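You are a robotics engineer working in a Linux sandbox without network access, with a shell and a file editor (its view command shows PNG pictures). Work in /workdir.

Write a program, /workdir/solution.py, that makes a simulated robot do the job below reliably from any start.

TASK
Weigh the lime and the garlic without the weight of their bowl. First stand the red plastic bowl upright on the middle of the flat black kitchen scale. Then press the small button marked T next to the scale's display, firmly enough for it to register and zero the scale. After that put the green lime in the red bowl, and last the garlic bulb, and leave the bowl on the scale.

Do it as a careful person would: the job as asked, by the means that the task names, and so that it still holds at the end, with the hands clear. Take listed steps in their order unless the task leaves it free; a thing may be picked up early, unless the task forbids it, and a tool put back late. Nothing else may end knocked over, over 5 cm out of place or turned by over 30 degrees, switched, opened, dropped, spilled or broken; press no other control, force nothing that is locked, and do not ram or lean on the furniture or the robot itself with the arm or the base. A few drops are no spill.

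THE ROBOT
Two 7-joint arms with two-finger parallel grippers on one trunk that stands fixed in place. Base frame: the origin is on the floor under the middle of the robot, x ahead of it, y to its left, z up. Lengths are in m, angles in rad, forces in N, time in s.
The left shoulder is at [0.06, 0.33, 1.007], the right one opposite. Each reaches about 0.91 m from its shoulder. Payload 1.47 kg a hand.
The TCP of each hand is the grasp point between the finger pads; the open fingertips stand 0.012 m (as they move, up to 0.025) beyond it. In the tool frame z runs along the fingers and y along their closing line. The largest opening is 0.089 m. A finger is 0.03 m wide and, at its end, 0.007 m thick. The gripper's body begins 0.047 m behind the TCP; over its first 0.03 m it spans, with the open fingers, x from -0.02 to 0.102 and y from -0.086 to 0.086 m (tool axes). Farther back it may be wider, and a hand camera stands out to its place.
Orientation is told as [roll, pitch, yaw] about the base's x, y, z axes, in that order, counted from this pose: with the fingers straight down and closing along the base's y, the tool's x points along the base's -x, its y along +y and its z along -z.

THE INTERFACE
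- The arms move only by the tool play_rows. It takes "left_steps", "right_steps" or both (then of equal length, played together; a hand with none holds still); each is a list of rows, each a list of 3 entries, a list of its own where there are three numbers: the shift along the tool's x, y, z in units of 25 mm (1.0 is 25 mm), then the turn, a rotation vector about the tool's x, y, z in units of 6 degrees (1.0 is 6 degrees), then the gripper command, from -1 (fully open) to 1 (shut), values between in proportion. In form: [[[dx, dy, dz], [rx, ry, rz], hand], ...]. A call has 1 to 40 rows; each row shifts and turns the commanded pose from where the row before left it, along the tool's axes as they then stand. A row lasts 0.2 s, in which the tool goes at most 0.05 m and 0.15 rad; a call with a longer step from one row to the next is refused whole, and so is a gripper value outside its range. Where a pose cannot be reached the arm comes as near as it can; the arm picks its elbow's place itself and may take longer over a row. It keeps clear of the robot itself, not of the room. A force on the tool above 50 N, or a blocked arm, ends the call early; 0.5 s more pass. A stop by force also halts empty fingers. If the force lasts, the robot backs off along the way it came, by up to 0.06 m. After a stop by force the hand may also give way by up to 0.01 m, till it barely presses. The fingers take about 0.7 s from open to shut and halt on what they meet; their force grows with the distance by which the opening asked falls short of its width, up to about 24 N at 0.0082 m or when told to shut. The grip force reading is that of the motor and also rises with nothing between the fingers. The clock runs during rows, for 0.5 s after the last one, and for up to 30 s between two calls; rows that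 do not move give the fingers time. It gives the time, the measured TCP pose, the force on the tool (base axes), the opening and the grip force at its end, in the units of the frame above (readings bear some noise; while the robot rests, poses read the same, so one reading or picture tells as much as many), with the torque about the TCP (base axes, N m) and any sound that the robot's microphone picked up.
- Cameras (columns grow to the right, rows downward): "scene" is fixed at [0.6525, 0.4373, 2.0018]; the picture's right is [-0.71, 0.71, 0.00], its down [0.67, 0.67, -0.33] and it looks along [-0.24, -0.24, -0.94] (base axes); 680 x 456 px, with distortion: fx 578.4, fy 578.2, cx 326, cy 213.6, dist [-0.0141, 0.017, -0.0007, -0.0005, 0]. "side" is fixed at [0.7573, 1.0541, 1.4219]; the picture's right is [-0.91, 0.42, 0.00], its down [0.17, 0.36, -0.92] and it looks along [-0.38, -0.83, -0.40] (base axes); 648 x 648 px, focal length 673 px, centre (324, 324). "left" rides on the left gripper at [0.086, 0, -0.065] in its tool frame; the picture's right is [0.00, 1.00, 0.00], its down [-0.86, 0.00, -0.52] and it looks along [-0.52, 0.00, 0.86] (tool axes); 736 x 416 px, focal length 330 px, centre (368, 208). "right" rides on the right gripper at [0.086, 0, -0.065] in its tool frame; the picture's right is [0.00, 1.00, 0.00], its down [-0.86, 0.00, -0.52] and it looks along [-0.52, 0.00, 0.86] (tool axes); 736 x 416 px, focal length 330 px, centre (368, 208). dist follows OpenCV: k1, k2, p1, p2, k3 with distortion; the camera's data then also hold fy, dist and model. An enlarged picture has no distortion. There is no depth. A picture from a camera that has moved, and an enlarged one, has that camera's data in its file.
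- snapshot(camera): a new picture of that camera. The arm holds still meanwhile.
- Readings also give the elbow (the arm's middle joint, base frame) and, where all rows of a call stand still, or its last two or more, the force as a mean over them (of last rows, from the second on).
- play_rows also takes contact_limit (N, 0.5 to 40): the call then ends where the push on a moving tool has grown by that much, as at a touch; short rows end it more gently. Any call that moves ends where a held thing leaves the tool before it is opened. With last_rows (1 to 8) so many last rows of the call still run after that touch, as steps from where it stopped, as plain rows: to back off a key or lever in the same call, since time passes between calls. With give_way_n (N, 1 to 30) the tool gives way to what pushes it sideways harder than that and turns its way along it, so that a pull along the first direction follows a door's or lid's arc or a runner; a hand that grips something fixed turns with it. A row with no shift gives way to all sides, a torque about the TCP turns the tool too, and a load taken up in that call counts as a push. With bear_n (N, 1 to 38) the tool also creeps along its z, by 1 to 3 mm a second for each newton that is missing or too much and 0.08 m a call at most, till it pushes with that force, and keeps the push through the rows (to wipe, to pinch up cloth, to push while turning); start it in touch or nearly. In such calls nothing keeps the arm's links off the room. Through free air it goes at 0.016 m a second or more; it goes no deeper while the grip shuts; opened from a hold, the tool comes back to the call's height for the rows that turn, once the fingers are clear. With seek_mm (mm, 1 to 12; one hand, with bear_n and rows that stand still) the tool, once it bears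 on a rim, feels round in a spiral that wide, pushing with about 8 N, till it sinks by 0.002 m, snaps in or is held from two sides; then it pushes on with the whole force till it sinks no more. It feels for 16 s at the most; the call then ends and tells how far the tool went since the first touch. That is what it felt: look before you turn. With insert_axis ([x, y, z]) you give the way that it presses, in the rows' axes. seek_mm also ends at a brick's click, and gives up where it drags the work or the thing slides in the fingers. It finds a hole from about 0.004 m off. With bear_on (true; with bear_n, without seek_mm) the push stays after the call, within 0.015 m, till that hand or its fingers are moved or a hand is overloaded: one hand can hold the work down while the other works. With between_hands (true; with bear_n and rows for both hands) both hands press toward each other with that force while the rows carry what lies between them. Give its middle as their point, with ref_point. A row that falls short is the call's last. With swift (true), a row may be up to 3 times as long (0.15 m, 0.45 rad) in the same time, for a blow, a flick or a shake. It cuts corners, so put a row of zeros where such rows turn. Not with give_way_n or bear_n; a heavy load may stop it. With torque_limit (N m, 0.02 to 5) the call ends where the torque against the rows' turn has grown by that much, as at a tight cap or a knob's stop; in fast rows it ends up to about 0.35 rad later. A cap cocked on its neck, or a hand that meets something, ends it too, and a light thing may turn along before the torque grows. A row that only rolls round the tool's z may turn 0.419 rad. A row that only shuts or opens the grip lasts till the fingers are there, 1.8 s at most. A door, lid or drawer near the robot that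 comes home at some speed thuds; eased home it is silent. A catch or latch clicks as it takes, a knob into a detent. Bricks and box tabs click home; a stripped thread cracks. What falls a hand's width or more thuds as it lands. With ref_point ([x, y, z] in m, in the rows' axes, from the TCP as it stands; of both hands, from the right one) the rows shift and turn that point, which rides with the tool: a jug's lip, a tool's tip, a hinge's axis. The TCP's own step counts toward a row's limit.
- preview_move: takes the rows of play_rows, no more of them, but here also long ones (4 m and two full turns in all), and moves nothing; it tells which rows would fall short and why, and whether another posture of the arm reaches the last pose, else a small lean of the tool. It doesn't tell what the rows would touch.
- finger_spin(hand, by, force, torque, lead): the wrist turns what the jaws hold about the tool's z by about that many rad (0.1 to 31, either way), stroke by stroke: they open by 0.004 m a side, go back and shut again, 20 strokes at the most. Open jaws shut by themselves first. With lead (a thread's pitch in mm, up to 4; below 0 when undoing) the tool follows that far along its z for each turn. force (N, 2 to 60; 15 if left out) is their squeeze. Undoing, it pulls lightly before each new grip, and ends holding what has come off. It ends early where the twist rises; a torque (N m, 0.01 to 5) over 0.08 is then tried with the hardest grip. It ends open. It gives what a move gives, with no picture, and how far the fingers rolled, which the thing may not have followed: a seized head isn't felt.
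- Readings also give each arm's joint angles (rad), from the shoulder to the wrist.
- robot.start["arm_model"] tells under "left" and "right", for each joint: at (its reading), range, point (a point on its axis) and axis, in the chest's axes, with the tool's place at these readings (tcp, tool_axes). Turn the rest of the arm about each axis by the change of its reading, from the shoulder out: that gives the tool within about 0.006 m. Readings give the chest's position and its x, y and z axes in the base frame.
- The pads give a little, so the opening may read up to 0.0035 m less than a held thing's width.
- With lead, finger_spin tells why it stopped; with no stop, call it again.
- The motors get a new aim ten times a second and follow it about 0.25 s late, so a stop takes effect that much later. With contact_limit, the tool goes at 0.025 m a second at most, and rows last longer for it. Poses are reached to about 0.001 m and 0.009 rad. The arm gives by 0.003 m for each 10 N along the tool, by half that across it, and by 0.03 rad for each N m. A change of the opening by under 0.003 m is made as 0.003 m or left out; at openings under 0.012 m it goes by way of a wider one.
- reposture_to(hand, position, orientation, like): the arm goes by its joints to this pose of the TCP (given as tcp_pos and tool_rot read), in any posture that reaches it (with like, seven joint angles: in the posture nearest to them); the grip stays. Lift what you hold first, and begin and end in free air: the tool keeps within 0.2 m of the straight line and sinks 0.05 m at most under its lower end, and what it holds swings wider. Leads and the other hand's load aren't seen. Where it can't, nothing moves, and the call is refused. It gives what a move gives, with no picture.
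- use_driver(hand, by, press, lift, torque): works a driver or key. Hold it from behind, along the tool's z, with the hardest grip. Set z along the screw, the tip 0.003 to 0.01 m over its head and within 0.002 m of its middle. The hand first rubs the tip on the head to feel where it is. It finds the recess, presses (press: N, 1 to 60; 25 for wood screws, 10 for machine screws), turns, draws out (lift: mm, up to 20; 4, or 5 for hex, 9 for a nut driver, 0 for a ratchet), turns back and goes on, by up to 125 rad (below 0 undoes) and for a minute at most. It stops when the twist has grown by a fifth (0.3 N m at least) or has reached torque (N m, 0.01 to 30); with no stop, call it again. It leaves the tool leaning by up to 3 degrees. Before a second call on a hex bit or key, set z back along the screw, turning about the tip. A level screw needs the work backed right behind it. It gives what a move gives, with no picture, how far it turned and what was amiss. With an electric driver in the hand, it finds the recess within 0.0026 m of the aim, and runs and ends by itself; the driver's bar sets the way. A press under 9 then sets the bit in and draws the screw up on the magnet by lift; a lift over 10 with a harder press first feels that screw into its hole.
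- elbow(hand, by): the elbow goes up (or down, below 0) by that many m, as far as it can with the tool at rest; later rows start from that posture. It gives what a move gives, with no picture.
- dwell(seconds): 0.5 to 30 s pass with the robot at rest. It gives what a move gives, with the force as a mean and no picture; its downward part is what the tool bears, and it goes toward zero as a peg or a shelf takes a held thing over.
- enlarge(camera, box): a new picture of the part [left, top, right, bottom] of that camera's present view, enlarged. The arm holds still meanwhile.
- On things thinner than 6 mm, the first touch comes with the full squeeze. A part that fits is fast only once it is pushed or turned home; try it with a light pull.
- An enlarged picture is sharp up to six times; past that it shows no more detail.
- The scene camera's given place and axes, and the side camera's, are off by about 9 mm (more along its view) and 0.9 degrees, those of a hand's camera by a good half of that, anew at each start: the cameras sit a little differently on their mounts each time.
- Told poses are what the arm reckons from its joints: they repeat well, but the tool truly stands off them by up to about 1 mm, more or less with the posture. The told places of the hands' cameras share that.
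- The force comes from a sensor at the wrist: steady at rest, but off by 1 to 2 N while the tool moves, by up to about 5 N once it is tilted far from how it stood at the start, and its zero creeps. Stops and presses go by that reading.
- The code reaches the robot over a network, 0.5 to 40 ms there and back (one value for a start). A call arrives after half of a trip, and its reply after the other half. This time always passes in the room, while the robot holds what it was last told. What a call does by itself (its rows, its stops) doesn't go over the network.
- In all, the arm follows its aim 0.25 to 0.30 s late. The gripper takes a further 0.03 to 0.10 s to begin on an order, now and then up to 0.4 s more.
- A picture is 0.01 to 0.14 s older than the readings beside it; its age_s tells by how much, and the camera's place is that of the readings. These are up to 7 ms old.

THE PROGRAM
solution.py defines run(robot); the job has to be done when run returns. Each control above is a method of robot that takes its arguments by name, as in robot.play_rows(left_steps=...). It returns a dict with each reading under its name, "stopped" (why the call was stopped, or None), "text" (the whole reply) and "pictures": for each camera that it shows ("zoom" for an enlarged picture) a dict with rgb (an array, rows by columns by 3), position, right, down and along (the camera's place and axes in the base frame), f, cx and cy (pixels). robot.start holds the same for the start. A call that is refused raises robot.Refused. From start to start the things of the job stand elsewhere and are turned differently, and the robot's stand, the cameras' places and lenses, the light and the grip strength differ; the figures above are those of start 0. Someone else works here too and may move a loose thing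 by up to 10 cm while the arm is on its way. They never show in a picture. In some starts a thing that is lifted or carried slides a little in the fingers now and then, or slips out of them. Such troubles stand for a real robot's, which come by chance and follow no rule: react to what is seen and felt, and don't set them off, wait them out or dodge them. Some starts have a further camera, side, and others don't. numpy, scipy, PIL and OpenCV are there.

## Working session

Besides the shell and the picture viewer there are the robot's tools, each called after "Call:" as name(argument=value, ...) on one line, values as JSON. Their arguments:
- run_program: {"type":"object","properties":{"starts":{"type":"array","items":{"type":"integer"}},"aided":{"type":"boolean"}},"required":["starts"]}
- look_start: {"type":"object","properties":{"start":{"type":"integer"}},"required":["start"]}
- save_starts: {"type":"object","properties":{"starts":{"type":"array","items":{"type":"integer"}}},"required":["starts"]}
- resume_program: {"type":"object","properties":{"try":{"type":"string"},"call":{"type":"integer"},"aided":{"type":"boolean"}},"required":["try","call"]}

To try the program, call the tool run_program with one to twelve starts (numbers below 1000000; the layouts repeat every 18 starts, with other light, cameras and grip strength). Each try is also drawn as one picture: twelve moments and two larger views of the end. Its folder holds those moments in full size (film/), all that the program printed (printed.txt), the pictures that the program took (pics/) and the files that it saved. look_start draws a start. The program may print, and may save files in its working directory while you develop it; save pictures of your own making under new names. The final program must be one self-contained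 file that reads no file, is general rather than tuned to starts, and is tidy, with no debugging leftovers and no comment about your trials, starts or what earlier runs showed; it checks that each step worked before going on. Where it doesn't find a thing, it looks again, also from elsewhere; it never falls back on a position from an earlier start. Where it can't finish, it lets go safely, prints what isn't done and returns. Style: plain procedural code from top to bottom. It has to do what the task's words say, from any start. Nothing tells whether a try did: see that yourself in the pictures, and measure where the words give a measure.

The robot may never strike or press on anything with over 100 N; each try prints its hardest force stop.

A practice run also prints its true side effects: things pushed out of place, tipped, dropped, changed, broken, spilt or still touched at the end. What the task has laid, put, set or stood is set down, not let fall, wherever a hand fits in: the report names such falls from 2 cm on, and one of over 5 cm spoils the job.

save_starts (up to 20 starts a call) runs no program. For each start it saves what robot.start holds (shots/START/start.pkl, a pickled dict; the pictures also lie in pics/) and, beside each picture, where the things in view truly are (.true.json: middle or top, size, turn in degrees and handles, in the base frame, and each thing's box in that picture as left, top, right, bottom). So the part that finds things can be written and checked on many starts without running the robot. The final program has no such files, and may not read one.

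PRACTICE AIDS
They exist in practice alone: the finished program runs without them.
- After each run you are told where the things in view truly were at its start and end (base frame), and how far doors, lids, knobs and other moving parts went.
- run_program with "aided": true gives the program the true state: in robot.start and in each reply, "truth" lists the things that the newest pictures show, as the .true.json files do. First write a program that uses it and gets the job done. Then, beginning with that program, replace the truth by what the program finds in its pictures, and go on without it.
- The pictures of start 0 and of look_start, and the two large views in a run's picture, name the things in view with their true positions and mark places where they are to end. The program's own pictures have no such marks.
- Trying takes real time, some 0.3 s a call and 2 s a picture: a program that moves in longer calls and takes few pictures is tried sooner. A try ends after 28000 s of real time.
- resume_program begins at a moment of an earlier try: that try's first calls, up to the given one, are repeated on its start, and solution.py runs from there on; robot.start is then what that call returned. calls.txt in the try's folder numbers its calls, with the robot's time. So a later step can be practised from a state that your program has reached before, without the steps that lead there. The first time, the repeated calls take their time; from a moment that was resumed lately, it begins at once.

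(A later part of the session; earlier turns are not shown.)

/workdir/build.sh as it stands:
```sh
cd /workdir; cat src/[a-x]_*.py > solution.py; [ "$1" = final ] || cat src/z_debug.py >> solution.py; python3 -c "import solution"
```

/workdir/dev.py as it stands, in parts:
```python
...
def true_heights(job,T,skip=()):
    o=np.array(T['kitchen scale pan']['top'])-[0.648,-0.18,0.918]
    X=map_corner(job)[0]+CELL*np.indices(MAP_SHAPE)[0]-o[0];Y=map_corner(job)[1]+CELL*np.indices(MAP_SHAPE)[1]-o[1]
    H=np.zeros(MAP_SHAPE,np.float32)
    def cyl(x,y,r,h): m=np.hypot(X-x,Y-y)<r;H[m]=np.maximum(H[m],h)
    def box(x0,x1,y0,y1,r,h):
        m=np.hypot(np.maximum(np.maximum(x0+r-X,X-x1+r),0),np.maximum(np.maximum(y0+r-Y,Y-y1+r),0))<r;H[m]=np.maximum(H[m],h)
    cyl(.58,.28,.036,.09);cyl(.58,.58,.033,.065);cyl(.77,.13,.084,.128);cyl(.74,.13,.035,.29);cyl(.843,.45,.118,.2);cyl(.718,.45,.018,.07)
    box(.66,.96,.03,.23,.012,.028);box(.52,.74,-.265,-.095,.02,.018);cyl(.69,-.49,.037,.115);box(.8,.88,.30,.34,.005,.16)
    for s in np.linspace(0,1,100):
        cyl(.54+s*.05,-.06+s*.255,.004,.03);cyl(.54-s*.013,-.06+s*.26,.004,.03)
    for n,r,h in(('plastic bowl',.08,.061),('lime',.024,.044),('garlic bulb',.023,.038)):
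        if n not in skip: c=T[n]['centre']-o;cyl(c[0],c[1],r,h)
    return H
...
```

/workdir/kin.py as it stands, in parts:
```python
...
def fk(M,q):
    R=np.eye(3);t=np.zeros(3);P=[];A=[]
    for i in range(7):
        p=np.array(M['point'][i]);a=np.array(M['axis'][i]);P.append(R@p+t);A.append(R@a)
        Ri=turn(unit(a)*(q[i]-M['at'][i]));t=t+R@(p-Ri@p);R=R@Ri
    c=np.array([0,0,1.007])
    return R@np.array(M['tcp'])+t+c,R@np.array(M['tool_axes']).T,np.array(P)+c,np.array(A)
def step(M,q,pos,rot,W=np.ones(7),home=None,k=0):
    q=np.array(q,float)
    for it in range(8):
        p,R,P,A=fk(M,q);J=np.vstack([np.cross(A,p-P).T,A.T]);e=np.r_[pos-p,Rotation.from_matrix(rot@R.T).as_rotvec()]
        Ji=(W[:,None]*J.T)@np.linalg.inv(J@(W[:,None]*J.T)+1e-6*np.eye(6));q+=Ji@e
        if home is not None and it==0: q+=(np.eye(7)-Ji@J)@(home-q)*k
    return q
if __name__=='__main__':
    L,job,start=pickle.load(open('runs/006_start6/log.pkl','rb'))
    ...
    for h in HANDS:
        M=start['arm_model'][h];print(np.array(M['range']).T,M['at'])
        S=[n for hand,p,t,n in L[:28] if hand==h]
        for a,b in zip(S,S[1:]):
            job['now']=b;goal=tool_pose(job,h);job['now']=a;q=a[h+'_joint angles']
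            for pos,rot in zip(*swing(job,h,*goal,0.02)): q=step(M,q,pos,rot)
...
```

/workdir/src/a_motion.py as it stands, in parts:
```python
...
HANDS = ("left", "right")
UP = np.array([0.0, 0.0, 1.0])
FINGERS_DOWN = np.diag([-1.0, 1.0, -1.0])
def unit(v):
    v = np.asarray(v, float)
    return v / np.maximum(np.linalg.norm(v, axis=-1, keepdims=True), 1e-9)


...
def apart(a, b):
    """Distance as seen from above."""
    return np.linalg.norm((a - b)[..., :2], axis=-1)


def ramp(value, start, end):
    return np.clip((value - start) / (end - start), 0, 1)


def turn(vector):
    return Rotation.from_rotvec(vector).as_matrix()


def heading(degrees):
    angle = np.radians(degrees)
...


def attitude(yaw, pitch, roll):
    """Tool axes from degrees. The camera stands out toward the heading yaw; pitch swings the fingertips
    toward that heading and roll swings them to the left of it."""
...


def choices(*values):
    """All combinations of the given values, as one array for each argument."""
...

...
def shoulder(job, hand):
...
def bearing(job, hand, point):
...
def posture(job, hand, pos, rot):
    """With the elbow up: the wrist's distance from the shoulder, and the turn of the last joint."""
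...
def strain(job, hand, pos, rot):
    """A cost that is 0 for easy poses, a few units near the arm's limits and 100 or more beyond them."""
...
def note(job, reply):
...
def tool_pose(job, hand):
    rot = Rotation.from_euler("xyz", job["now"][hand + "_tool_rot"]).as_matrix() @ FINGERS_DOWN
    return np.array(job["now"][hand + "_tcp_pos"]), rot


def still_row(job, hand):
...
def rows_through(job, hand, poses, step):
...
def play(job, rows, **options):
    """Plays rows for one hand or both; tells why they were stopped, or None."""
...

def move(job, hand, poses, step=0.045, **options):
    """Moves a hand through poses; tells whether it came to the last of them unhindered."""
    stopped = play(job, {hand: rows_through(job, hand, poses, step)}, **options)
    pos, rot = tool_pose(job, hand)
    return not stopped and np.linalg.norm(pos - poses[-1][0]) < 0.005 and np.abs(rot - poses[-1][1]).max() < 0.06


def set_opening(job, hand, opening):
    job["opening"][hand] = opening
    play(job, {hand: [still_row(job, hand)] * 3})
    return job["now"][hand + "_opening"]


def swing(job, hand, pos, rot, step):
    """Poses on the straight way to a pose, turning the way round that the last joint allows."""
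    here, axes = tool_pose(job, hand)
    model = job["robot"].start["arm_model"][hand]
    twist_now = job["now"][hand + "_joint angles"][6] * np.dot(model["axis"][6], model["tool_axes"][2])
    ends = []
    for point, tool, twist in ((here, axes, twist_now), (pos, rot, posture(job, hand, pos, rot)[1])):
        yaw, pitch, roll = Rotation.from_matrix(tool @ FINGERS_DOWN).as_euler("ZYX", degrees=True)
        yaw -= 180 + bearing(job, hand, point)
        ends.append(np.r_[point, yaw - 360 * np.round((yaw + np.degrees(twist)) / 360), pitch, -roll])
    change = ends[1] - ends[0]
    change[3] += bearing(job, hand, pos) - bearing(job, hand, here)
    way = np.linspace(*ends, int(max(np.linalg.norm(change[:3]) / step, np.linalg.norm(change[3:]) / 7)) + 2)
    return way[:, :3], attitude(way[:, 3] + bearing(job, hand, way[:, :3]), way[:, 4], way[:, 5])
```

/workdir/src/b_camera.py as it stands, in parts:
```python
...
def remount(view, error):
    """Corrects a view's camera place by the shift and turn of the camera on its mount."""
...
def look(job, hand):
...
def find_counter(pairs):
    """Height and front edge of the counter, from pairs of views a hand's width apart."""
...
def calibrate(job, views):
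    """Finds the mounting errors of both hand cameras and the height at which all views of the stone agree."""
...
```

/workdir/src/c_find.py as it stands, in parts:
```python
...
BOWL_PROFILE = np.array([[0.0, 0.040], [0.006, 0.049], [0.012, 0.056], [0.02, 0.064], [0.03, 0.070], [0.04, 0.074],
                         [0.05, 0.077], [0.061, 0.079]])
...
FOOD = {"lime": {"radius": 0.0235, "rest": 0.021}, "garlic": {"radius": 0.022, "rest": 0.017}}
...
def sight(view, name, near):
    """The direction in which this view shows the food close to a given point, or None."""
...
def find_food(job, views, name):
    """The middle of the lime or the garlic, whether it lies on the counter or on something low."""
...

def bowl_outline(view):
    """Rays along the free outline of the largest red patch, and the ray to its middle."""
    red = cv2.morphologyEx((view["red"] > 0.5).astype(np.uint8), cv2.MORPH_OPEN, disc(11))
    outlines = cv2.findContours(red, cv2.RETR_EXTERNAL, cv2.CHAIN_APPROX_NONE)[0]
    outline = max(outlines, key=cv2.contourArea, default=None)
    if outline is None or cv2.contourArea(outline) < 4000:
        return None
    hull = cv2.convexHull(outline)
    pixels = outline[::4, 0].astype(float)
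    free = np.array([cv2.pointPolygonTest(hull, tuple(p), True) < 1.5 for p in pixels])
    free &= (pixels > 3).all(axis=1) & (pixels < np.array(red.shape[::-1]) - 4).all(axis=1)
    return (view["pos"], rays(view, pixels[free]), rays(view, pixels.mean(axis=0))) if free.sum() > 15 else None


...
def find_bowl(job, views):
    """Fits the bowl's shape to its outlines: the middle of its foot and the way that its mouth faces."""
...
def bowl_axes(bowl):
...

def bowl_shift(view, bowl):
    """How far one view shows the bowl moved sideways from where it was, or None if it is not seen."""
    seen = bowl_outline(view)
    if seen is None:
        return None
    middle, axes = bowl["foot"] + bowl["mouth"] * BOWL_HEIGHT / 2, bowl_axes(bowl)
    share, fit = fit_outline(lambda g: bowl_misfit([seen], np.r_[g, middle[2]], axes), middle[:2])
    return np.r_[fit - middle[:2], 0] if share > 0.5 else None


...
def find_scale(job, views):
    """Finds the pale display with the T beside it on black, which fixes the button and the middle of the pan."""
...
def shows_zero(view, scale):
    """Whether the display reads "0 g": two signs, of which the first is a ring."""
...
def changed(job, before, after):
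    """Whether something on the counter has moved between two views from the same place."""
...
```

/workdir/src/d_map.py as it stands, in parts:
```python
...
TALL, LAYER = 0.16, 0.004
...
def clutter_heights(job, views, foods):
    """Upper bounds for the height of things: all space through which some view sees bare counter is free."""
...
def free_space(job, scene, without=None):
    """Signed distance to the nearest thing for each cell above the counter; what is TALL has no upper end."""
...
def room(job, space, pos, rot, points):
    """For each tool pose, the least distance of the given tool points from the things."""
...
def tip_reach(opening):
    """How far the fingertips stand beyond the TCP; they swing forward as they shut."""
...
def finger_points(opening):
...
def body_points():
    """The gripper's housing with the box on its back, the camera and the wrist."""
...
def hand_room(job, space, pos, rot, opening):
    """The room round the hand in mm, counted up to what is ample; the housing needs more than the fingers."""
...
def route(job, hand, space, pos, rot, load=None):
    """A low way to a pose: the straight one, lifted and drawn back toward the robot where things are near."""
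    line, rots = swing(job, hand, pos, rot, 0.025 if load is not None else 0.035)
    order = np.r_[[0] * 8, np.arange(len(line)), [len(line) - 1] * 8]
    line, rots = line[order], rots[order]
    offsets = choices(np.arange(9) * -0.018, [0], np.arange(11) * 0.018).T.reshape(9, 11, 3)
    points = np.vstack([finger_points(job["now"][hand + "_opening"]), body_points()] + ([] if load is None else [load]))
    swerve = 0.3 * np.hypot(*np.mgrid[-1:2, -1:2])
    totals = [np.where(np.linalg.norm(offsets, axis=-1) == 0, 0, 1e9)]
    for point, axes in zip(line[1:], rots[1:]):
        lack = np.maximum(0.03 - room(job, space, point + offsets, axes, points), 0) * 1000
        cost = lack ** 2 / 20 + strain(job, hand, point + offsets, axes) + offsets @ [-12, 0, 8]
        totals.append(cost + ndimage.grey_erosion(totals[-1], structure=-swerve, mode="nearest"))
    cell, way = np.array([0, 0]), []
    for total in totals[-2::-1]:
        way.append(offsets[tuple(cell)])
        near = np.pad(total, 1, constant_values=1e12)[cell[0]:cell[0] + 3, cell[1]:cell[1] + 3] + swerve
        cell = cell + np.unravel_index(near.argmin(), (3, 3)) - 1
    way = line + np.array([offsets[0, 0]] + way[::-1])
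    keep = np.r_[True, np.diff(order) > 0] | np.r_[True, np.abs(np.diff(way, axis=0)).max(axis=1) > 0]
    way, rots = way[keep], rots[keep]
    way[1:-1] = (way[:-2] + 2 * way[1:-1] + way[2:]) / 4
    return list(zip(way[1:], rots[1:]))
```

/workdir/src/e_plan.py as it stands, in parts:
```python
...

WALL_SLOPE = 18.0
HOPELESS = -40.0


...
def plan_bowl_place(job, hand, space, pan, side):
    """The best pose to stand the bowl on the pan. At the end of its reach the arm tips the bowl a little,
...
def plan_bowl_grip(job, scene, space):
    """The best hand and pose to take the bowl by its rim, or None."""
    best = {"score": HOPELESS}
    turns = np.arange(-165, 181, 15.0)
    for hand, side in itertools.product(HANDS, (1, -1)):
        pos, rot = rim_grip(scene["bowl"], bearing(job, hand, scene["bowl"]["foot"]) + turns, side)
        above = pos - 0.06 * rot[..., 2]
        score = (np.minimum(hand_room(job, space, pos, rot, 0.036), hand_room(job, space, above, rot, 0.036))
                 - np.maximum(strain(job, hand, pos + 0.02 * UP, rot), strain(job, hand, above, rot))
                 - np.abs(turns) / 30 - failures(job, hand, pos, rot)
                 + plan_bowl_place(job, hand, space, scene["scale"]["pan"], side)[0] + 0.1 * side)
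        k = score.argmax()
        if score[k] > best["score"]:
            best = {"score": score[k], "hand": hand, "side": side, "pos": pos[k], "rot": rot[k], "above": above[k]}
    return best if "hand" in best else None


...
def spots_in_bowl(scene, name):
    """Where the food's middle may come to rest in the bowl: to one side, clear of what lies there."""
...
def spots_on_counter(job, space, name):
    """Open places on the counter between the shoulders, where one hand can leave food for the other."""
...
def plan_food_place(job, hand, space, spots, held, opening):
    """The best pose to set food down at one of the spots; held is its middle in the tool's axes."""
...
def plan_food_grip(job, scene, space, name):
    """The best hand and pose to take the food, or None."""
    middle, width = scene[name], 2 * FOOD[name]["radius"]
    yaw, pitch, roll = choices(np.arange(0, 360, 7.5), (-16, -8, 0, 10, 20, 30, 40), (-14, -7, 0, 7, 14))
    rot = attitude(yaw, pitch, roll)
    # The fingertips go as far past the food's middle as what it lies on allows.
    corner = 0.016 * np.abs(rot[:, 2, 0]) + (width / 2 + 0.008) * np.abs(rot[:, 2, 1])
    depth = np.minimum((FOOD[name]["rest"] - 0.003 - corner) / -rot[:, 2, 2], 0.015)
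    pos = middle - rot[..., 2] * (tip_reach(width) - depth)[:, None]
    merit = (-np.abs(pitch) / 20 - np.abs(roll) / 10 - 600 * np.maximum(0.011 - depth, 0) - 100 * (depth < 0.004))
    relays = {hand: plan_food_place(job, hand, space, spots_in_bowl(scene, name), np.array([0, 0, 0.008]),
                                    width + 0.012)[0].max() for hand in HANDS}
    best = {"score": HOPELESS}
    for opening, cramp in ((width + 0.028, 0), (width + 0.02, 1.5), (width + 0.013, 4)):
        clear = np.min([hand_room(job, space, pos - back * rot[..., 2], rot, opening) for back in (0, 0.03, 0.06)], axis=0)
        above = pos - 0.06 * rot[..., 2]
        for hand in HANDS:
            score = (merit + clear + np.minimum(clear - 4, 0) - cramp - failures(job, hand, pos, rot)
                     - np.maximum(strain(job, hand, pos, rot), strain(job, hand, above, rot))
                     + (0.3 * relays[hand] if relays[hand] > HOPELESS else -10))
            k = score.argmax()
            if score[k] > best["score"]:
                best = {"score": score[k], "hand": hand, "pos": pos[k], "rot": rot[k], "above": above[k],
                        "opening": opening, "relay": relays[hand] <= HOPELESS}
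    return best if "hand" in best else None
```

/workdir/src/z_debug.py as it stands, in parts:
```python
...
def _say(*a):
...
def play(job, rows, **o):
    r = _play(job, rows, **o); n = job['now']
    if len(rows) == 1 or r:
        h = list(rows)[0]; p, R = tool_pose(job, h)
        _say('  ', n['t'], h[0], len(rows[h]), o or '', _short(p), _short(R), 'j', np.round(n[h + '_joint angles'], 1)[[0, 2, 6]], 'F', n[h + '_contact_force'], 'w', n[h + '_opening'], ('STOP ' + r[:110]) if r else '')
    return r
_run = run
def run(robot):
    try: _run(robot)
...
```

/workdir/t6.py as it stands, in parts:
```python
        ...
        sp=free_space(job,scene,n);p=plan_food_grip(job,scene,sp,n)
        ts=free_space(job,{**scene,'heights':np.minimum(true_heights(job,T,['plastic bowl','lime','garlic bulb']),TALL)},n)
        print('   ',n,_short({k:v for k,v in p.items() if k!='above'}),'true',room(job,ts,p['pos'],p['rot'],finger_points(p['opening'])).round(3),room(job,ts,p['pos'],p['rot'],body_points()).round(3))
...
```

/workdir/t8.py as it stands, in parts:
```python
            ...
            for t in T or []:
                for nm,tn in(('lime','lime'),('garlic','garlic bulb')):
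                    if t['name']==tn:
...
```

View /workdir/m.png

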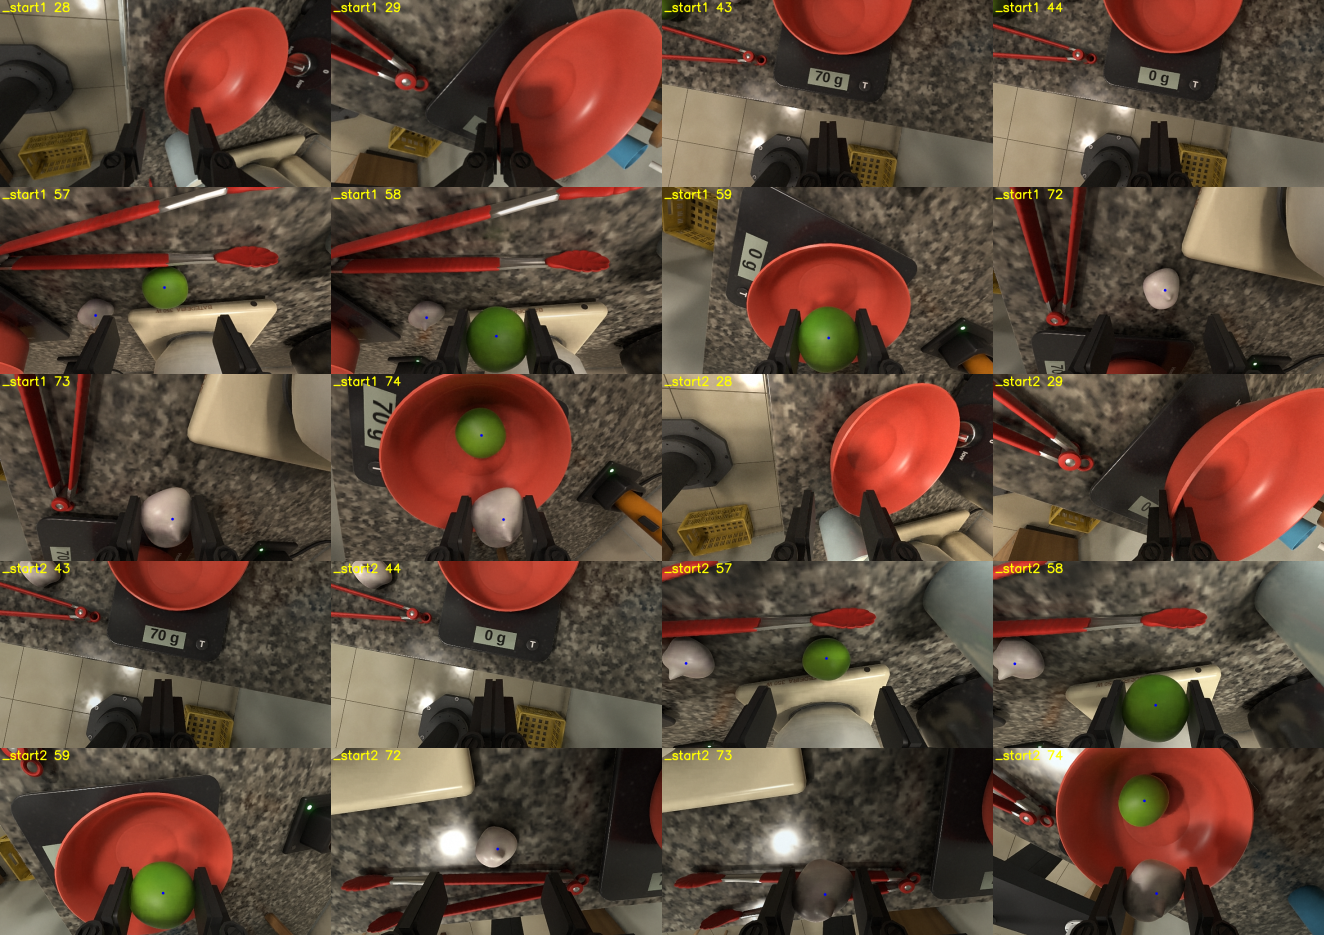

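```bash
cd /workdir && cat > src/f_steps.py <<'E'


# ---------------------------------------------------------------- looking over the counter

# Poses of the left and right hand: past the counter's edge, y, above the counter, yaw, pitch, roll.
REST = ((-0.07, 0.40, 0.27, -8, 50, 0), (-0.07, -0.37, 0.27, 8, 50, 0))
CLEAR = ((-0.03, 0.30, 0.28, 0, 15, 0), (-0.03, -0.28, 0.28, 0, 15, 0))
SWEEP = (((0.10, 0.12, 0.28, -5, 35, 0), (0.11, -0.38, 0.21, 0, 32, 22)),
         ((0.11, 0.30, 0.28, 15, 30, 0), (0.11, -0.18, 0.28, 25, 30, 0)),
         ((0.11, 0.52, 0.21, 0, 32, -22), (0.11, 0.00, 0.28, 10, 35, 0)),
         ((-0.02, 0.22, 0.23, -15, 48, 0), (-0.02, -0.16, 0.23, -5, 48, 0)))
WIDER_SWEEP = (((0.10, 0.05, 0.31, -10, 52, 0), (0.10, -0.42, 0.31, -5, 48, 0)),
               ((0.10, 0.24, 0.33, 0, 52, 0), (0.10, -0.26, 0.33, 0, 52, 0)),
               ((0.10, 0.60, 0.31, 10, 48, 0), (0.10, -0.07, 0.31, 10, 52, 0)),
               CLEAR)
ELBOW_UP = [0.0, -1.0, 0.0, 2.5, 0.0, 0.8, 0.0]


def station_pose(job, hand, stations):
    station = stations[HANDS.index(hand)]
    return np.array([job["edge"], 0, job["top"]]) + station[:3], attitude(*station[3:])


def rest(job, hand):
    """Takes a hand from free air to its rest. Rows let the elbow wander outward; this brings it back up."""
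    pos, rot = station_pose(job, hand, REST)
    orientation = Rotation.from_matrix(rot @ FINGERS_DOWN).as_euler("xyz")
    try:
        note(job, job["robot"].reposture_to(hand=hand, position=pos.tolist(), orientation=orientation.tolist(),
                                            like=ELBOW_UP))
    except job["robot"].Refused:
        move(job, hand, list(zip(*swing(job, hand, pos, rot, 0.04))))
        note(job, job["robot"].elbow(hand=hand, by=0.1))


def look_from(job, poses):
    """Takes both hands to their poses and a picture with each."""
    play(job, {hand: rows_through(job, hand, list(zip(*swing(job, hand, *pose, 0.04)))[1:], 0.045) + [still_row(job, hand)]
               for hand, pose in zip(HANDS, poses)})
    return [look(job, hand) for hand in HANDS]


def sweep(job, tour):
    """Views from each station of a tour, and last from the hands' rests."""
    views = []
    for stations in tour:
        views += look_from(job, [station_pose(job, hand, stations) for hand in HANDS])
    for hand in HANDS:
        rest(job, hand)
    return views + [look(job, hand) for hand in HANDS]


def measure_counter(job):
    """Finds the counter from in front of it; tells whether that worked."""
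    for ahead, pitch in ((0.34, 50), (0.38, 60)):
        rounds = [look_from(job, [(shoulder(job, hand) + [ahead, side * out, 0.2], attitude(0, pitch, 0))
                                  for hand, side in zip(HANDS, (1, -1))]) for out in (-0.07, 0.03)]
        counter = find_counter(list(zip(*rounds)))
        if counter:
            job["top"], job["edge"] = counter
            for hand in HANDS:
                rest(job, hand)
            return True
    return False


def steady_views(job, tours):
    """Views of the counter during which nothing on it was moved."""
    for _ in range(3):
        first = [look(job, hand) for hand in HANDS]
        views = [view for tour in tours for view in sweep(job, tour)]
        job["calibrated"] = job["calibrated"] or calibrate(job, views)
        if not any(changed(job, remount(before, job["mount"][before["hand"]]), after)
                   for before, after in zip(first, views[-2:])):
            break
    return views


def survey(job):
    """Where the things are now (None for food that is not found), or None without the bowl or the scale."""
    job["opening"] = dict.fromkeys(HANDS, 0.0)
    for tours in ([SWEEP], [WIDER_SWEEP, SWEEP]):
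        views = steady_views(job, tours)
        scene = {"bowl": find_bowl(job, views), "scale": find_scale(job, views)}
        scene.update({name: find_food(job, views, name) for name in FOOD})
        missing = [name for name in scene if scene[name] is None]
        if job["calibrated"] and not missing:
            break
    if missing:
        print("Not in sight:", ", ".join(missing))
    # The bowl or food can hide the display by which the scale is found.
    scene["scale"] = job["scale"] = scene["scale"] or job["scale"]
    if scene["bowl"] is None or scene["scale"] is None:
        return None
    foods = {name: scene[name] for name in FOOD if scene[name] is not None}
    for name, middle in foods.items():
        if middle[2] < job["top"] + FOOD[name]["rest"] + 0.006:
            middle[2] = job["top"] + FOOD[name]["rest"]
    return {**scene, "heights": clutter_heights(job, views, foods)}


def unmoved(job, place, shift):
    """Whether a close look bears out the survey. A place that a second survey has upheld is believed."""
    if shift is not None and np.linalg.norm(shift) < 0.008 or any(apart(place, old) < 0.004 for old in job["doubted"]):
        return True
    job["doubted"].append(place)
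    return False


def on_middle(scene, tolerance):
    bowl, pan = scene["bowl"], scene["scale"]["pan"]
    return apart(bowl["foot"], pan) < tolerance and abs(bowl["foot"][2] - pan[2]) < 0.008 and bowl["mouth"][2] > 0.99


def in_bowl(scene, name):
    foot = scene["bowl"]["foot"]
    return scene[name] is not None and apart(scene[name], foot) < 0.058 and 0.01 < scene[name][2] - foot[2] < 0.075


# ---------------------------------------------------------------- the steps

STEPS = {"bowl": "stand the bowl on the middle of the scale", "tare": "zero the scale",
         "lime": "put the lime in the bowl", "garlic": "put the garlic in the bowl"}


def withdraw(job, hand, space):
    """Takes an empty hand clear of the counter and to its rest."""
    pos, rot = station_pose(job, hand, CLEAR)
    if not move(job, hand, route(job, hand, space, pos, rot)):
        here, axes = tool_pose(job, hand)
        move(job, hand, [(np.r_[here[0] - 0.03, here[1], pos[2]], axes), (np.r_[pos[0], here[1], pos[2]], axes)])
    rest(job, hand)


def back_out(job, hand, distance):
    pos, rot = tool_pose(job, hand)
    move(job, hand, [(pos - distance * rot[:, 2], rot)], step=0.02)


def grasp(job, plan, widths):
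    """Goes down from above the planned pose and shuts; if the fingers do not end within widths, backs away."""
    hand, pos, rot = plan["hand"], plan["pos"], plan["rot"]
    if is_at(job, hand, plan["above"], rot, 0.012):
        move(job, hand, [(pos, rot)], contact_limit=5)
    if is_at(job, hand, pos, rot, 0.005) and widths[0] < set_opening(job, hand, 0.0) < widths[1]:
        return True
    job["failed"].append((hand, pos, rot))
    set_opening(job, hand, plan["opening"])
    if is_at(job, hand, pos, rot, 0.06):
        move(job, hand, [(plan["above"], rot)], step=0.02)
    return False


def bring(job, hand, space, load, pos, rot):
    """Carries what the hand holds to a pose; tells whether it got there."""
    if holds(job, hand):
        move(job, hand, route(job, hand, space, pos, rot, load))
    return holds(job, hand) and is_at(job, hand, pos, rot, 0.02)


def lower(job, hand, pos, rot):
    """Lowers a load till it touches, which is expected at the given pose. An early touch is felt for twice."""
    for _ in range(3):
        before = tool_pose(job, hand)[0][2]
        way = [(pos + 0.012 * UP, rot)] if before > pos[2] + 0.014 else []
        move(job, hand, way + [(pos - 0.012 * UP, rot)], step=0.004, contact_limit=3)
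        height = tool_pose(job, hand)[0][2]
        if height < pos[2] + 0.005 or before - height < 0.002 or not holds(job, hand):
            break


def carry_bowl(job, scene):
    """One try at taking the bowl to the middle of the pan."""
    space, crowded = free_space(job, scene, "bowl"), free_space(job, scene)
    bowl, scale = scene["bowl"], scene["scale"]
    plan = plan_bowl_grip(job, scene, space) if bowl["mouth"][2] > 0.6 else None
    if plan is None:
        return
    hand, pos, rot = plan["hand"], plan["pos"], plan["rot"]
    job["opening"][hand] = plan["opening"]
    move(job, hand, route(job, hand, crowded, plan["above"], rot))
    if unmoved(job, bowl["foot"], bowl_shift(look(job, hand), bowl)) and grasp(job, plan, (0.001, 0.014)):
        load = (bowl_points(bowl) - pos) @ rot
        move(job, hand, [(pos + 0.02 * UP, rot)], step=0.01)
        for _ in range(2):
            _, goal, goal_rot = plan_bowl_place(job, hand, space, scale["pan"], plan["side"])
            arrived = bring(job, hand, space, load, goal + 0.03 * UP - 0.012 * heading(bearing(job, hand, goal)), goal_rot)
            seen = find_scale(job, [look(job, other) for other in HANDS if other != hand])
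            if not arrived or seen is None or apart(seen["pan"], scale["pan"]) < 0.012:
                break
            scale = seen
        if arrived:
            lower(job, hand, goal, goal_rot)
            crowded = free_space(job, {**scene, "bowl": {"foot": scale["pan"], "mouth": UP}})
        elif bring(job, hand, space, load, pos + 0.03 * UP, rot):
            lower(job, hand, pos, rot)
        else:
            put_down(job, hand)
        set_opening(job, hand, 0.016)
        set_opening(job, hand, 0.03)
        back_out(job, hand, 0.06)
    withdraw(job, hand, crowded)


def put_down(job, hand):
    """A hand that is hindered on its way sets what it still holds down on whatever is beneath."""
    if holds(job, hand):
        pos, rot = tool_pose(job, hand)
        move(job, hand, [(np.r_[pos[:2], job["top"]], rot)], step=0.005, contact_limit=3)


def press_tare(job, scene):
    """Presses T, harder each time, till the display reads zero; tells whether it does."""
    space, scale = free_space(job, scene), scene["scale"]
    hand = min(HANDS, key=lambda side: apart(shoulder(job, side), scale["button"]))
    over_button = UP * (0.003 + tip_reach(0.0))
    turns = np.arange(-135, 136, 15.0)
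    rots = attitude(bearing(job, hand, scale["button"]) + turns, 0, 0)
    pos = scale["button"] + over_button
    upper = np.vstack([body_points(), [point for point in finger_points(0.0) if point[2] < -0.01]])
    score = 1000 * np.minimum(room(job, space, pos, rots, upper), 0.02) - strain(job, hand, pos, rots) - np.abs(turns) / 90
    rot = rots[score.argmax()]
    outward = bearing(job, hand, scale["display"])
    reading = (scale["display"] - 0.07 * heading(outward) + 0.12 * UP, attitude(outward, 32, 0))
    job["opening"][hand] = 0.0
    pressed = zero = False
    for force in (10, 20, 30, 38, None):
        move(job, hand, route(job, hand, space, *reading))
        view = look(job, hand)
        seen = find_scale(job, [view])
        if not (unmoved(job, scale["button"], seen and seen["button"] - scale["button"])
                and unmoved(job, scene["bowl"]["foot"], bowl_shift(view, scene["bowl"]))):
            break
        zero = pressed and shows_zero(view, seen or scale)
        pos = (seen or scale)["button"] + over_button
        if zero or force is None or not move(job, hand, route(job, hand, space, pos + 0.06 * UP, rot)):
            break
        move(job, hand, [(pos + 0.008 * UP, rot)], contact_limit=4)
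        if is_at(job, hand, pos, rot, 0.012):
            move(job, hand, [(pos - 0.006 * UP, rot)], step=0.002, contact_limit=3)
            play(job, {hand: [still_row(job, hand)] * 6}, bear_n=force)
            pressed = True
        back_out(job, hand, 0.07)
    withdraw(job, hand, space)
    return zero


def carry_food(job, scene, name):
    """One try at taking the food into the bowl, or to where the other hand can reach it."""
    space, crowded = free_space(job, scene, name), free_space(job, scene)
    middle, bowl = scene[name], scene["bowl"]
    plan = plan_food_grip(job, scene, space, name) if middle is not None else None
    if plan is None:
        return
    hand, pos, rot = plan["hand"], plan["pos"], plan["rot"]
    job["opening"][hand] = plan["opening"]
    move(job, hand, route(job, hand, crowded, plan["above"], rot))
    if unmoved(job, middle, food_shift(look(job, hand), name, middle)) and grasp(job, plan, (0.028, 0.058)):
        release = job["now"][hand + "_opening"] + 0.012
        held = (middle - pos) @ rot
        load = held + FOOD[name]["radius"] * unit(choices(*[(-1, 0, 1)] * 3).T)
        spots = spots_on_counter(job, space, name) if plan["relay"] else spots_in_bowl(scene, name)
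        score, goals, goal_rots, hovers = plan_food_place(job, hand, space, spots, held, release)
        k = np.argmax(score - 0.7 * np.abs(posture(job, hand, goals, goal_rots)[1] - posture(job, hand, pos, rot)[1]))
        move(job, hand, [(plan["above"], rot)], step=0.015)
        if (bring(job, hand, space, load, hovers[k], goal_rots[k])
                and (plan["relay"] or unmoved(job, bowl["foot"], bowl_shift(look(job, hand), bowl)))):
            lower(job, hand, goals[k], goal_rots[k])
        elif bring(job, hand, space, load, plan["above"], rot):
            lower(job, hand, pos, rot)
        else:
            put_down(job, hand)
        set_opening(job, hand, max(release, job["now"][hand + "_opening"] + 0.012))
        here, axes = tool_pose(job, hand)
        move(job, hand, [(here + 0.04 * UP - 0.045 * axes[:, 2], axes)], step=0.015)
    withdraw(job, hand, crowded)


def weigh(job):
    """Does the first step that a new look shows undone, till none is left; returns what is left."""
    left, tried, zeroed = list(STEPS), [], False
    scene = survey(job) if measure_counter(job) else None
    while scene is not None:
        tolerance = 0.02 if zeroed or tried.count("bowl") > 3 else 0.012
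        done = {"bowl": on_middle(scene, tolerance), "tare": zeroed, **{name: in_bowl(scene, name) for name in FOOD}}
        left = [step for step in STEPS if not done[step]]
        if not left or tried.count(left[0]) == 8:
            break
        tried.append(left[0])
        if left[0] == "bowl":
            carry_bowl(job, scene)
        elif left[0] == "tare":
            zeroed = press_tare(job, scene)
        else:
            carry_food(job, scene, left[0])
        scene = survey(job)
    return [STEPS[step] for step in left]


def run(robot):
    job = {"robot": robot, "now": dict(robot.start), "opening": dict.fromkeys(HANDS, 0.0),
           "mount": dict.fromkeys(HANDS, np.zeros(6)), "calibrated": False, "scale": None, "failed": [], "doubted": []}
    undone = weigh(job)
    print("Not done: " + "; ".join(undone) if undone else "The lime and the garlic are in the bowl on the zeroed scale.")
E
python3 - <<'E'
p='src/a_motion.py';s=open(p).read()
s=s.replace('''def move(job, hand, poses, step=0.045, **options):
    """Moves a hand through poses; tells whether it came to the last of them unhindered."""
    stopped = play(job, {hand: rows_through(job, hand, poses, step)}, **options)
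    pos, rot = tool_pose(job, hand)
    return not stopped and np.linalg.norm(pos - poses[-1][0]) < 0.005 and np.abs(rot - poses[-1][1]).max() < 0.06
''','''def is_at(job, hand, pos, rot, tolerance):
    here, axes = tool_pose(job, hand)
    return np.linalg.norm(here - pos) < tolerance and np.abs(axes - rot).max() < 0.04 + 4 * tolerance


def move(job, hand, poses, step=0.045, **options):
    """Moves a hand through poses; tells whether it came to the last of them unhindered."""
    stopped = play(job, {hand: rows_through(job, hand, poses, step)}, **options)
    return not stopped and is_at(job, hand, *poses[-1], 0.012)
''')
s=s.replace('''

def swing(''','''

def holds(job, hand):
    """Whether something keeps the shut fingers apart; after a stop they are first given time."""
    if job["now"].get("stopped"):
        set_opening(job, hand, 0.0)
    return job["now"][hand + "_opening"] > 0.001


def swing(''')
open(p,'w').write(s)
p='src/c_find.py';s=open(p).read()
s=s.replace('''

def bowl_outline(''','''

def food_shift(view, name, middle):
    """How far one view shows the food moved sideways from where it was, or None if it is not seen near there."""
    line = sight(view, name, middle)
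    return None if line is None else view["pos"] + line * (middle[2] - view["pos"][2]) / min(line[2], -0.1) - middle


def bowl_outline(''')
s=s.replace('''

def bowl_shift(''','''

def bowl_points(bowl):
    rings = [radius * heading(np.arange(0, 360, 15.0)) + height * UP
             for height, radius in [(0, 0.02), *BOWL_PROFILE[[0, 2, 4, 7]]]]
    return bowl["foot"] + np.vstack(rings) @ bowl_axes(bowl).T


def bowl_shift(''')
open(p,'w').write(s)
p='src/e_plan.py';s=open(p).read()
s=s.replace('''WALL_SLOPE = 18.0
''','''WALL_SLOPE = 18.0
RIM_OPENING = 0.036
''')
s=s.replace("score = (np.minimum(hand_room(job, space, pos, rot, 0.036), hand_room(job, space, above, rot, 0.036))","score = (np.minimum(hand_room(job, space, pos, rot, RIM_OPENING), hand_room(job, space, above, rot, RIM_OPENING))")
s=s.replace('''"side": side, "pos": pos[k], "rot": rot[k], "above": above[k]}''','''"pos": pos[k], "rot": rot[k], "above": above[k],
                    "opening": RIM_OPENING, "side": side}''')
open(p,'w').write(s)
p='src/d_map.py';s=open(p).read()
s=s.replace('''offsets @ [-12, 0, 8]
''','''offsets @ [-12, 0, 8]
        if load is not None:
            cost += 10 * ramp((point + offsets + axes @ load.mean(axis=0))[..., 0] - job["edge"], 0.09, 0.0)
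''')
s=s.replace('''"""A low way to a pose: the straight one, lifted and drawn back toward the robot where things are near."""''','''"""A low way to a pose: the straight one, lifted and drawn back toward the robot where things are near.
    A load is kept over the counter."""''')
open(p,'w').write(s)
E
cat > fake.py <<'E'
import kin,dev
from kin import *
class Fake:
    class Refused(Exception): pass
    def __init__(s,n):
        s.start=pickle.load(open(f'shots/{n}/start.pkl','rb'));s.M=s.start['arm_model']
        s.q={h:np.array(s.start[h+'_joint angles']) for h in HANDS};s.w={h:0.089 for h in HANDS};s.log=[];s.tag='';s.dev=[];s.held={}
        import json
        s.T={}
        for f in glob.glob(f'shots/{n}/pics/*.true.json'):
            j=json.load(open(f));j=j if isinstance(j,list) else j.get('things',j)
            for t in j: s.T[t['name']]=t
    def reply(s):
        r={'stopped':None}
        for h in HANDS:
            p,R,P,A=fk(s.M[h],s.q[h]);r[h+'_tcp_pos']=p;r[h+'_tool_rot']=Rotation.from_matrix(R@FINGERS_DOWN).as_euler('xyz');r[h+'_joint angles']=s.q[h].copy();r[h+'_opening']=s.w[h]
        return r
    def rec(s,h,q): p,R,P,A=fk(s.M[h],q);s.log.append((s.tag,h,q.copy(),P,p,R))
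    def play_rows(s,**k):
        for h in HANDS:
            p,R,_,_=fk(s.M[h],s.q[h])
            for d,r,g in k.get(h+'_steps',[]):
                p=p+R@np.array(d)*.025;R=R@turn(np.radians(np.array(r)*6));s.q[h]=step(s.M[h],s.q[h],p,R);s.rec(h,s.q[h]);w=(1-g)/2*.089
                if w<0.001 and s.w[h]>0.001 and p[2]<0.99 and s.tag in('bowl','lime','garlic'): s.held[h]=0.005 if s.tag=='bowl' else 0.044
                if w>0.001: s.held[h]=0
                s.w[h]=max(w,s.held.get(h,0))
        return s.reply()
    def reposture_to(s,hand,position,orientation,like):
        R=Rotation.from_euler('xyz',orientation).as_matrix()@FINGERS_DOWN;q=np.array(like)
        for i in range(10): q=step(s.M[hand],q,np.array(position),R,home=np.array(like),k=0.8)
        p0=fk(s.M[hand],s.q[hand])[0];t=s.tag;s.tag=t+'R'
        for a in np.linspace(0,1,12): s.rec(hand,s.q[hand]*(1-a)+q*a);s.dev.append(np.linalg.norm(s.log[-1][4]-(p0*(1-a)+a*np.array(position))))
        s.tag=t;s.q[hand]=q;return s.reply()
def sim(n):
    r=Fake(n);T=r.T
    job={"robot": r, "now": dict(r.start), "opening": dict.fromkeys(HANDS, 0.0), "mount": dict.fromkeys(HANDS, np.zeros(6)), "calibrated": True, "scale": None, "failed": [], "doubted": []}
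    job['now'].update(r.reply())
    pan=np.array(T['kitchen scale pan']['top']);ah=np.array([1.,0,0]);scale={'pan':pan,'ahead':ah,'display':pan-.104*ah,'button':pan-.104*ah-[0,.055,0]}
    dev.look=lambda *a:None;dev.find_counter=lambda p:(0.9,pan[0]-.168);dev.bowl_shift=dev.food_shift=lambda *a:np.zeros(3);dev.find_scale=lambda *a:scale;dev.shows_zero=lambda *a:True
    r.tag='init';dev.measure_counter(job);r.tag='sweep';dev.sweep(job,SWEEP);r.tag='wide';dev.sweep(job,WIDER_SWEEP)
    scene={'scale':scale,'bowl':{'foot':np.array(T['plastic bowl']['centre'])-[0,0,.03],'mouth':UP},'lime':np.array(T['lime']['centre']),'garlic':np.array(T['garlic bulb']['centre']),'heights':np.minimum(true_heights(job,T,['plastic bowl','lime','garlic bulb']),TALL)}
    r.tag='bowl';dev.carry_bowl(job,scene);scene['bowl']={'foot':pan,'mouth':UP}
    r.tag='tare';dev.press_tare(job,scene)
    for nm in FOOD: r.tag=nm;dev.carry_food(job,scene,nm);scene[nm]=pan+[-.01,.02,.028]
    return r,job,pan
if __name__=='__main__':
  for n in map(int,sys.argv[1:]):
    try: r,job,pan=sim(n)
    except KeyError as e: print(n,'missing',e);continue
    out={}
    for tag,h,q,P,p,R in r.log:
        if h=='right': out[tag]=min(out.get(tag,9),P[3,1])
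    Q=np.abs([l[2] for l in r.log]).max(0)
    print(n,' '.join(f'{k}:{v:.2f}' for k,v in out.items()),'q',Q[[0,2,4,6]].round(1),'dev %.2f'%max(r.dev))
E
python3 fake.py $(seq 0 17)
```

```text
0 init:-0.36 initR:-0.36 sweep:-0.41 sweepR:-0.42 wide:-0.36 wideR:-0.36 tare:-0.37 tareR:-0.36 lime:-0.44 limeR:-0.45 garlic:-0.36 garlicR:-0.36 q [1.3 1.1 0.8 2.5] dev 0.02
1 init:-0.37 initR:-0.37 sweep:-0.43 sweepR:-0.43 wide:-0.36 wideR:-0.37 tare:-0.37 tareR:-0.37 lime:-0.39 limeR:-0.37 garlic:-0.38 garlicR:-0.38 q [1.3 1.2 1.1 2.3] dev 0.04
2 init:-0.39 initR:-0.37 sweep:-0.43 sweepR:-0.43 wide:-0.36 wideR:-0.37 tare:-0.37 tareR:-0.37 lime:-0.42 limeR:-0.43 garlic:-0.36 garlicR:-0.37 q [2.1 2.3 1.  2.5] dev 0.22
3 init:-0.44 initR:-0.36 sweep:-0.41 sweepR:-0.42 wide:-0.36 wideR:-0.36 tare:-0.36 tareR:-0.36 lime:-0.41 limeR:-0.42 garlic:-0.36 garlicR:-0.36 q [1.2 0.8 0.8 2.4] dev 0.02
4 init:-0.38 initR:-0.36 sweep:-0.41 sweepR:-0.41 wide:-0.35 wideR:-0.36 tare:-0.36 tareR:-0.36 lime:-0.36 limeR:-0.36 garlic:-0.43 garlicR:-0.42 q [1.2 0.8 0.6 2.4] dev 0.03
5 init:-0.37 initR:-0.36 sweep:-0.41 sweepR:-0.42 wide:-0.36 wideR:-0.36 tare:-0.37 tareR:-0.36 lime:-0.44 limeR:-0.43 garlic:-0.41 garlicR:-0.40 q [1.2 0.9 0.8 2.4] dev 0.02
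6 init:-0.36 initR:-0.36 sweep:-0.41 sweepR:-0.42 wide:-0.36 wideR:-0.36 tare:-0.36 tareR:-0.36 garlic:-0.42 garlicR:-0.42 q [1.7 2.4 1.2 2.6] dev 0.26
7 init:-0.38 initR:-0.36 sweep:-0.41 sweepR:-0.41 wide:-0.35 wideR:-0.36 tare:-0.37 tareR:-0.36 lime:-0.46 limeR:-0.44 garlic:-0.44 garlicR:-0.43 q [1.2 0.9 0.6 2.4] dev 0.03
8 init:-0.38 initR:-0.37 sweep:-0.43 sweepR:-0.43 wide:-0.36 wideR:-0.37 tare:-0.37 tareR:-0.37 lime:-0.37 limeR:-0.37 garlic:-0.40 garlicR:-0.41 q [1.1 0.8 1.  2.4] dev 0.02
9 init:-0.42 initR:-0.36 sweep:-0.41 sweepR:-0.42 wide:-0.36 wideR:-0.36 tare:-0.36 tareR:-0.36 lime:-0.44 limeR:-0.44 garlic:-0.43 garlicR:-0.44 q [1.3 1.2 0.8 2.6] dev 0.02
10 init:-0.44 initR:-0.37 sweep:-0.43 sweepR:-0.43 wide:-0.36 wideR:-0.37 tare:-0.36 tareR:-0.37 lime:-0.43 limeR:-0.44 garlic:-0.39 garlicR:-0.41 q [1.4 1.3 1.  2.6] dev 0.02
11 init:-0.42 initR:-0.36 sweep:-0.41 sweepR:-0.42 wide:-0.36 wideR:-0.36 tare:-0.36 tareR:-0.36 lime:-0.44 limeR:-0.44 garlic:-0.44 garlicR:-0.45 q [1.3 1.2 0.8 2.6] dev 0.02
12 init:-0.36 initR:-0.37 sweep:-0.43 sweepR:-0.43 wide:-0.36 wideR:-0.37 tare:-0.37 tareR:-0.37 lime:-0.41 limeR:-0.42 garlic:-0.36 garlicR:-0.37 q [1.1 0.8 1.  2.4] dev 0.02
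13 init:-0.40 initR:-0.36 sweep:-0.41 sweepR:-0.42 wide:-0.36 wideR:-0.36 tare:-0.36 tareR:-0.36 lime:-0.44 limeR:-0.45 garlic:-0.36 garlicR:-0.36 q [1.4 1.2 0.8 2.8] dev 0.02
14 init:-0.36 initR:-0.36 sweep:-0.41 sweepR:-0.41 wide:-0.35 wideR:-0.36 tare:-0.37 tareR:-0.36 lime:-0.36 limeR:-0.36 garlic:-0.42 garlicR:-0.41 q [1.4 0.7 0.6 2.4] dev 0.03
15 init:-0.42 initR:-0.36 sweep:-0.41 sweepR:-0.42 wide:-0.36 wideR:-0.36 tare:-0.36 tareR:-0.36 lime:-0.44 limeR:-0.44 garlic:-0.40 garlicR:-0.40 q [1.2 1.1 0.8 2.6] dev 0.02
16 init:-0.37 initR:-0.36 sweep:-0.41 sweepR:-0.42 wide:-0.36 wideR:-0.36 tare:-0.37 tareR:-0.36 lime:-0.44 limeR:-0.44 garlic:-0.42 garlicR:-0.43 q [1.3 1.  0.8 2.4] dev 0.02
17 init:-0.40 initR:-0.36 sweep:-0.41 sweepR:-0.41 wide:-0.35 wideR:-0.36 tare:-0.37 tareR:-0.36 lime:-0.46 limeR:-0.44 garlic:-0.42 garlicR:-0.41 q [1.2 1.  0.6 2.4] dev 0.03
```

```bash
cd /workdir && python3 - <<'E'
p='src/f_steps.py';s=open(p).read()
s=s.replace("CLEAR = ((-0.03, 0.30, 0.28, 0, 15, 0), (-0.03, -0.28, 0.28, 0, 15, 0))","CLEAR = ((-0.01, 0.30, 0.27, 0, 0, 0), (-0.01, -0.28, 0.27, 0, 0, 0))")
s=s.replace('''def rest(job, hand):
    """Takes a hand from free air to its rest. Rows let the elbow wander outward; this brings it back up."""
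    pos, rot = station_pose(job, hand, REST)''','''def straighten(job, hand, stations):
    """Takes a hand through free air to a station with the elbow up, since rows let the elbow wander outward."""
    pos, rot = station_pose(job, hand, stations)''')
s=s.replace('''        rest(job, hand)
    return views''','''        straighten(job, hand, REST)
    return views''')
s=s.replace('''                rest(job, hand)
''','''                straighten(job, hand, REST)
''')
s=s.replace('''    rest(job, hand)
''','''    straighten(job, hand, CLEAR)
    straighten(job, hand, REST)
''')
open(p,'w').write(s)
p='src/z_debug.py';s=open(p).read()
s=s.replace("_run = run\n",'''_straighten = straighten
def straighten(job, h, st):
    n = job['now']; a = (n['t'], np.round(n[h + '_joint angles'], 1)[[0, 2]], n[h + '_elbow'][1]); _straighten(job, h, st)
    if st is CLEAR or n['stopped'] or abs(n[h + '_joint angles'][0]) > 0.5: _say('   straighten', h, *a, '->', n['t'], np.round(n[h + '_joint angles'], 1), n['stopped'])
_run = run
''')
s=s.replace("('STOP ' + r[:110])","('STOP ' + r.replace('the force on the tool changed by as much as was asked', 'touch').split('; the commanded')[0])")
s=s.replace("'j', np.round(n[h + '_joint angles'], 1)[[0, 2, 6]],","'j', np.round(n[h + '_joint angles'], 1)[[0, 2, 6]], 'e%.2f' % n[h + '_elbow'][1],")
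open(p,'w').write(s)
E
python3 fake.py 1 2 6 10 13; sh build.sh
```

```text
1 init:-0.37 initR:-0.37 sweep:-0.43 sweepR:-0.43 wide:-0.36 wideR:-0.37 tare:-0.37 tareR:-0.37 lime:-0.39 limeR:-0.37 garlic:-0.38 garlicR:-0.37 q [1.3 1.2 1.1 2.3] dev 0.02
2 init:-0.39 initR:-0.37 sweep:-0.43 sweepR:-0.43 wide:-0.36 wideR:-0.37 tare:-0.37 tareR:-0.37 lime:-0.42 limeR:-0.37 garlic:-0.36 garlicR:-0.37 q [1.5 1.5 1.  2.5] dev 0.02
6 init:-0.36 initR:-0.36 sweep:-0.41 sweepR:-0.42 wide:-0.36 wideR:-0.36 tare:-0.36 tareR:-0.36 garlic:-0.42 garlicR:-0.37 q [1.5 2.1 1.2 2.6] dev 0.12
10 init:-0.44 initR:-0.37 sweep:-0.43 sweepR:-0.43 wide:-0.36 wideR:-0.37 tare:-0.36 tareR:-0.37 lime:-0.42 limeR:-0.37 garlic:-0.39 garlicR:-0.37 q [1.5 1.4 1.  2.6] dev 0.02
13 init:-0.40 initR:-0.36 sweep:-0.41 sweepR:-0.42 wide:-0.36 wideR:-0.36 tare:-0.36 tareR:-0.36 lime:-0.44 limeR:-0.40 garlic:-0.36 garlicR:-0.36 q [1.6 1.3 0.8 2.8] dev 0.03
```

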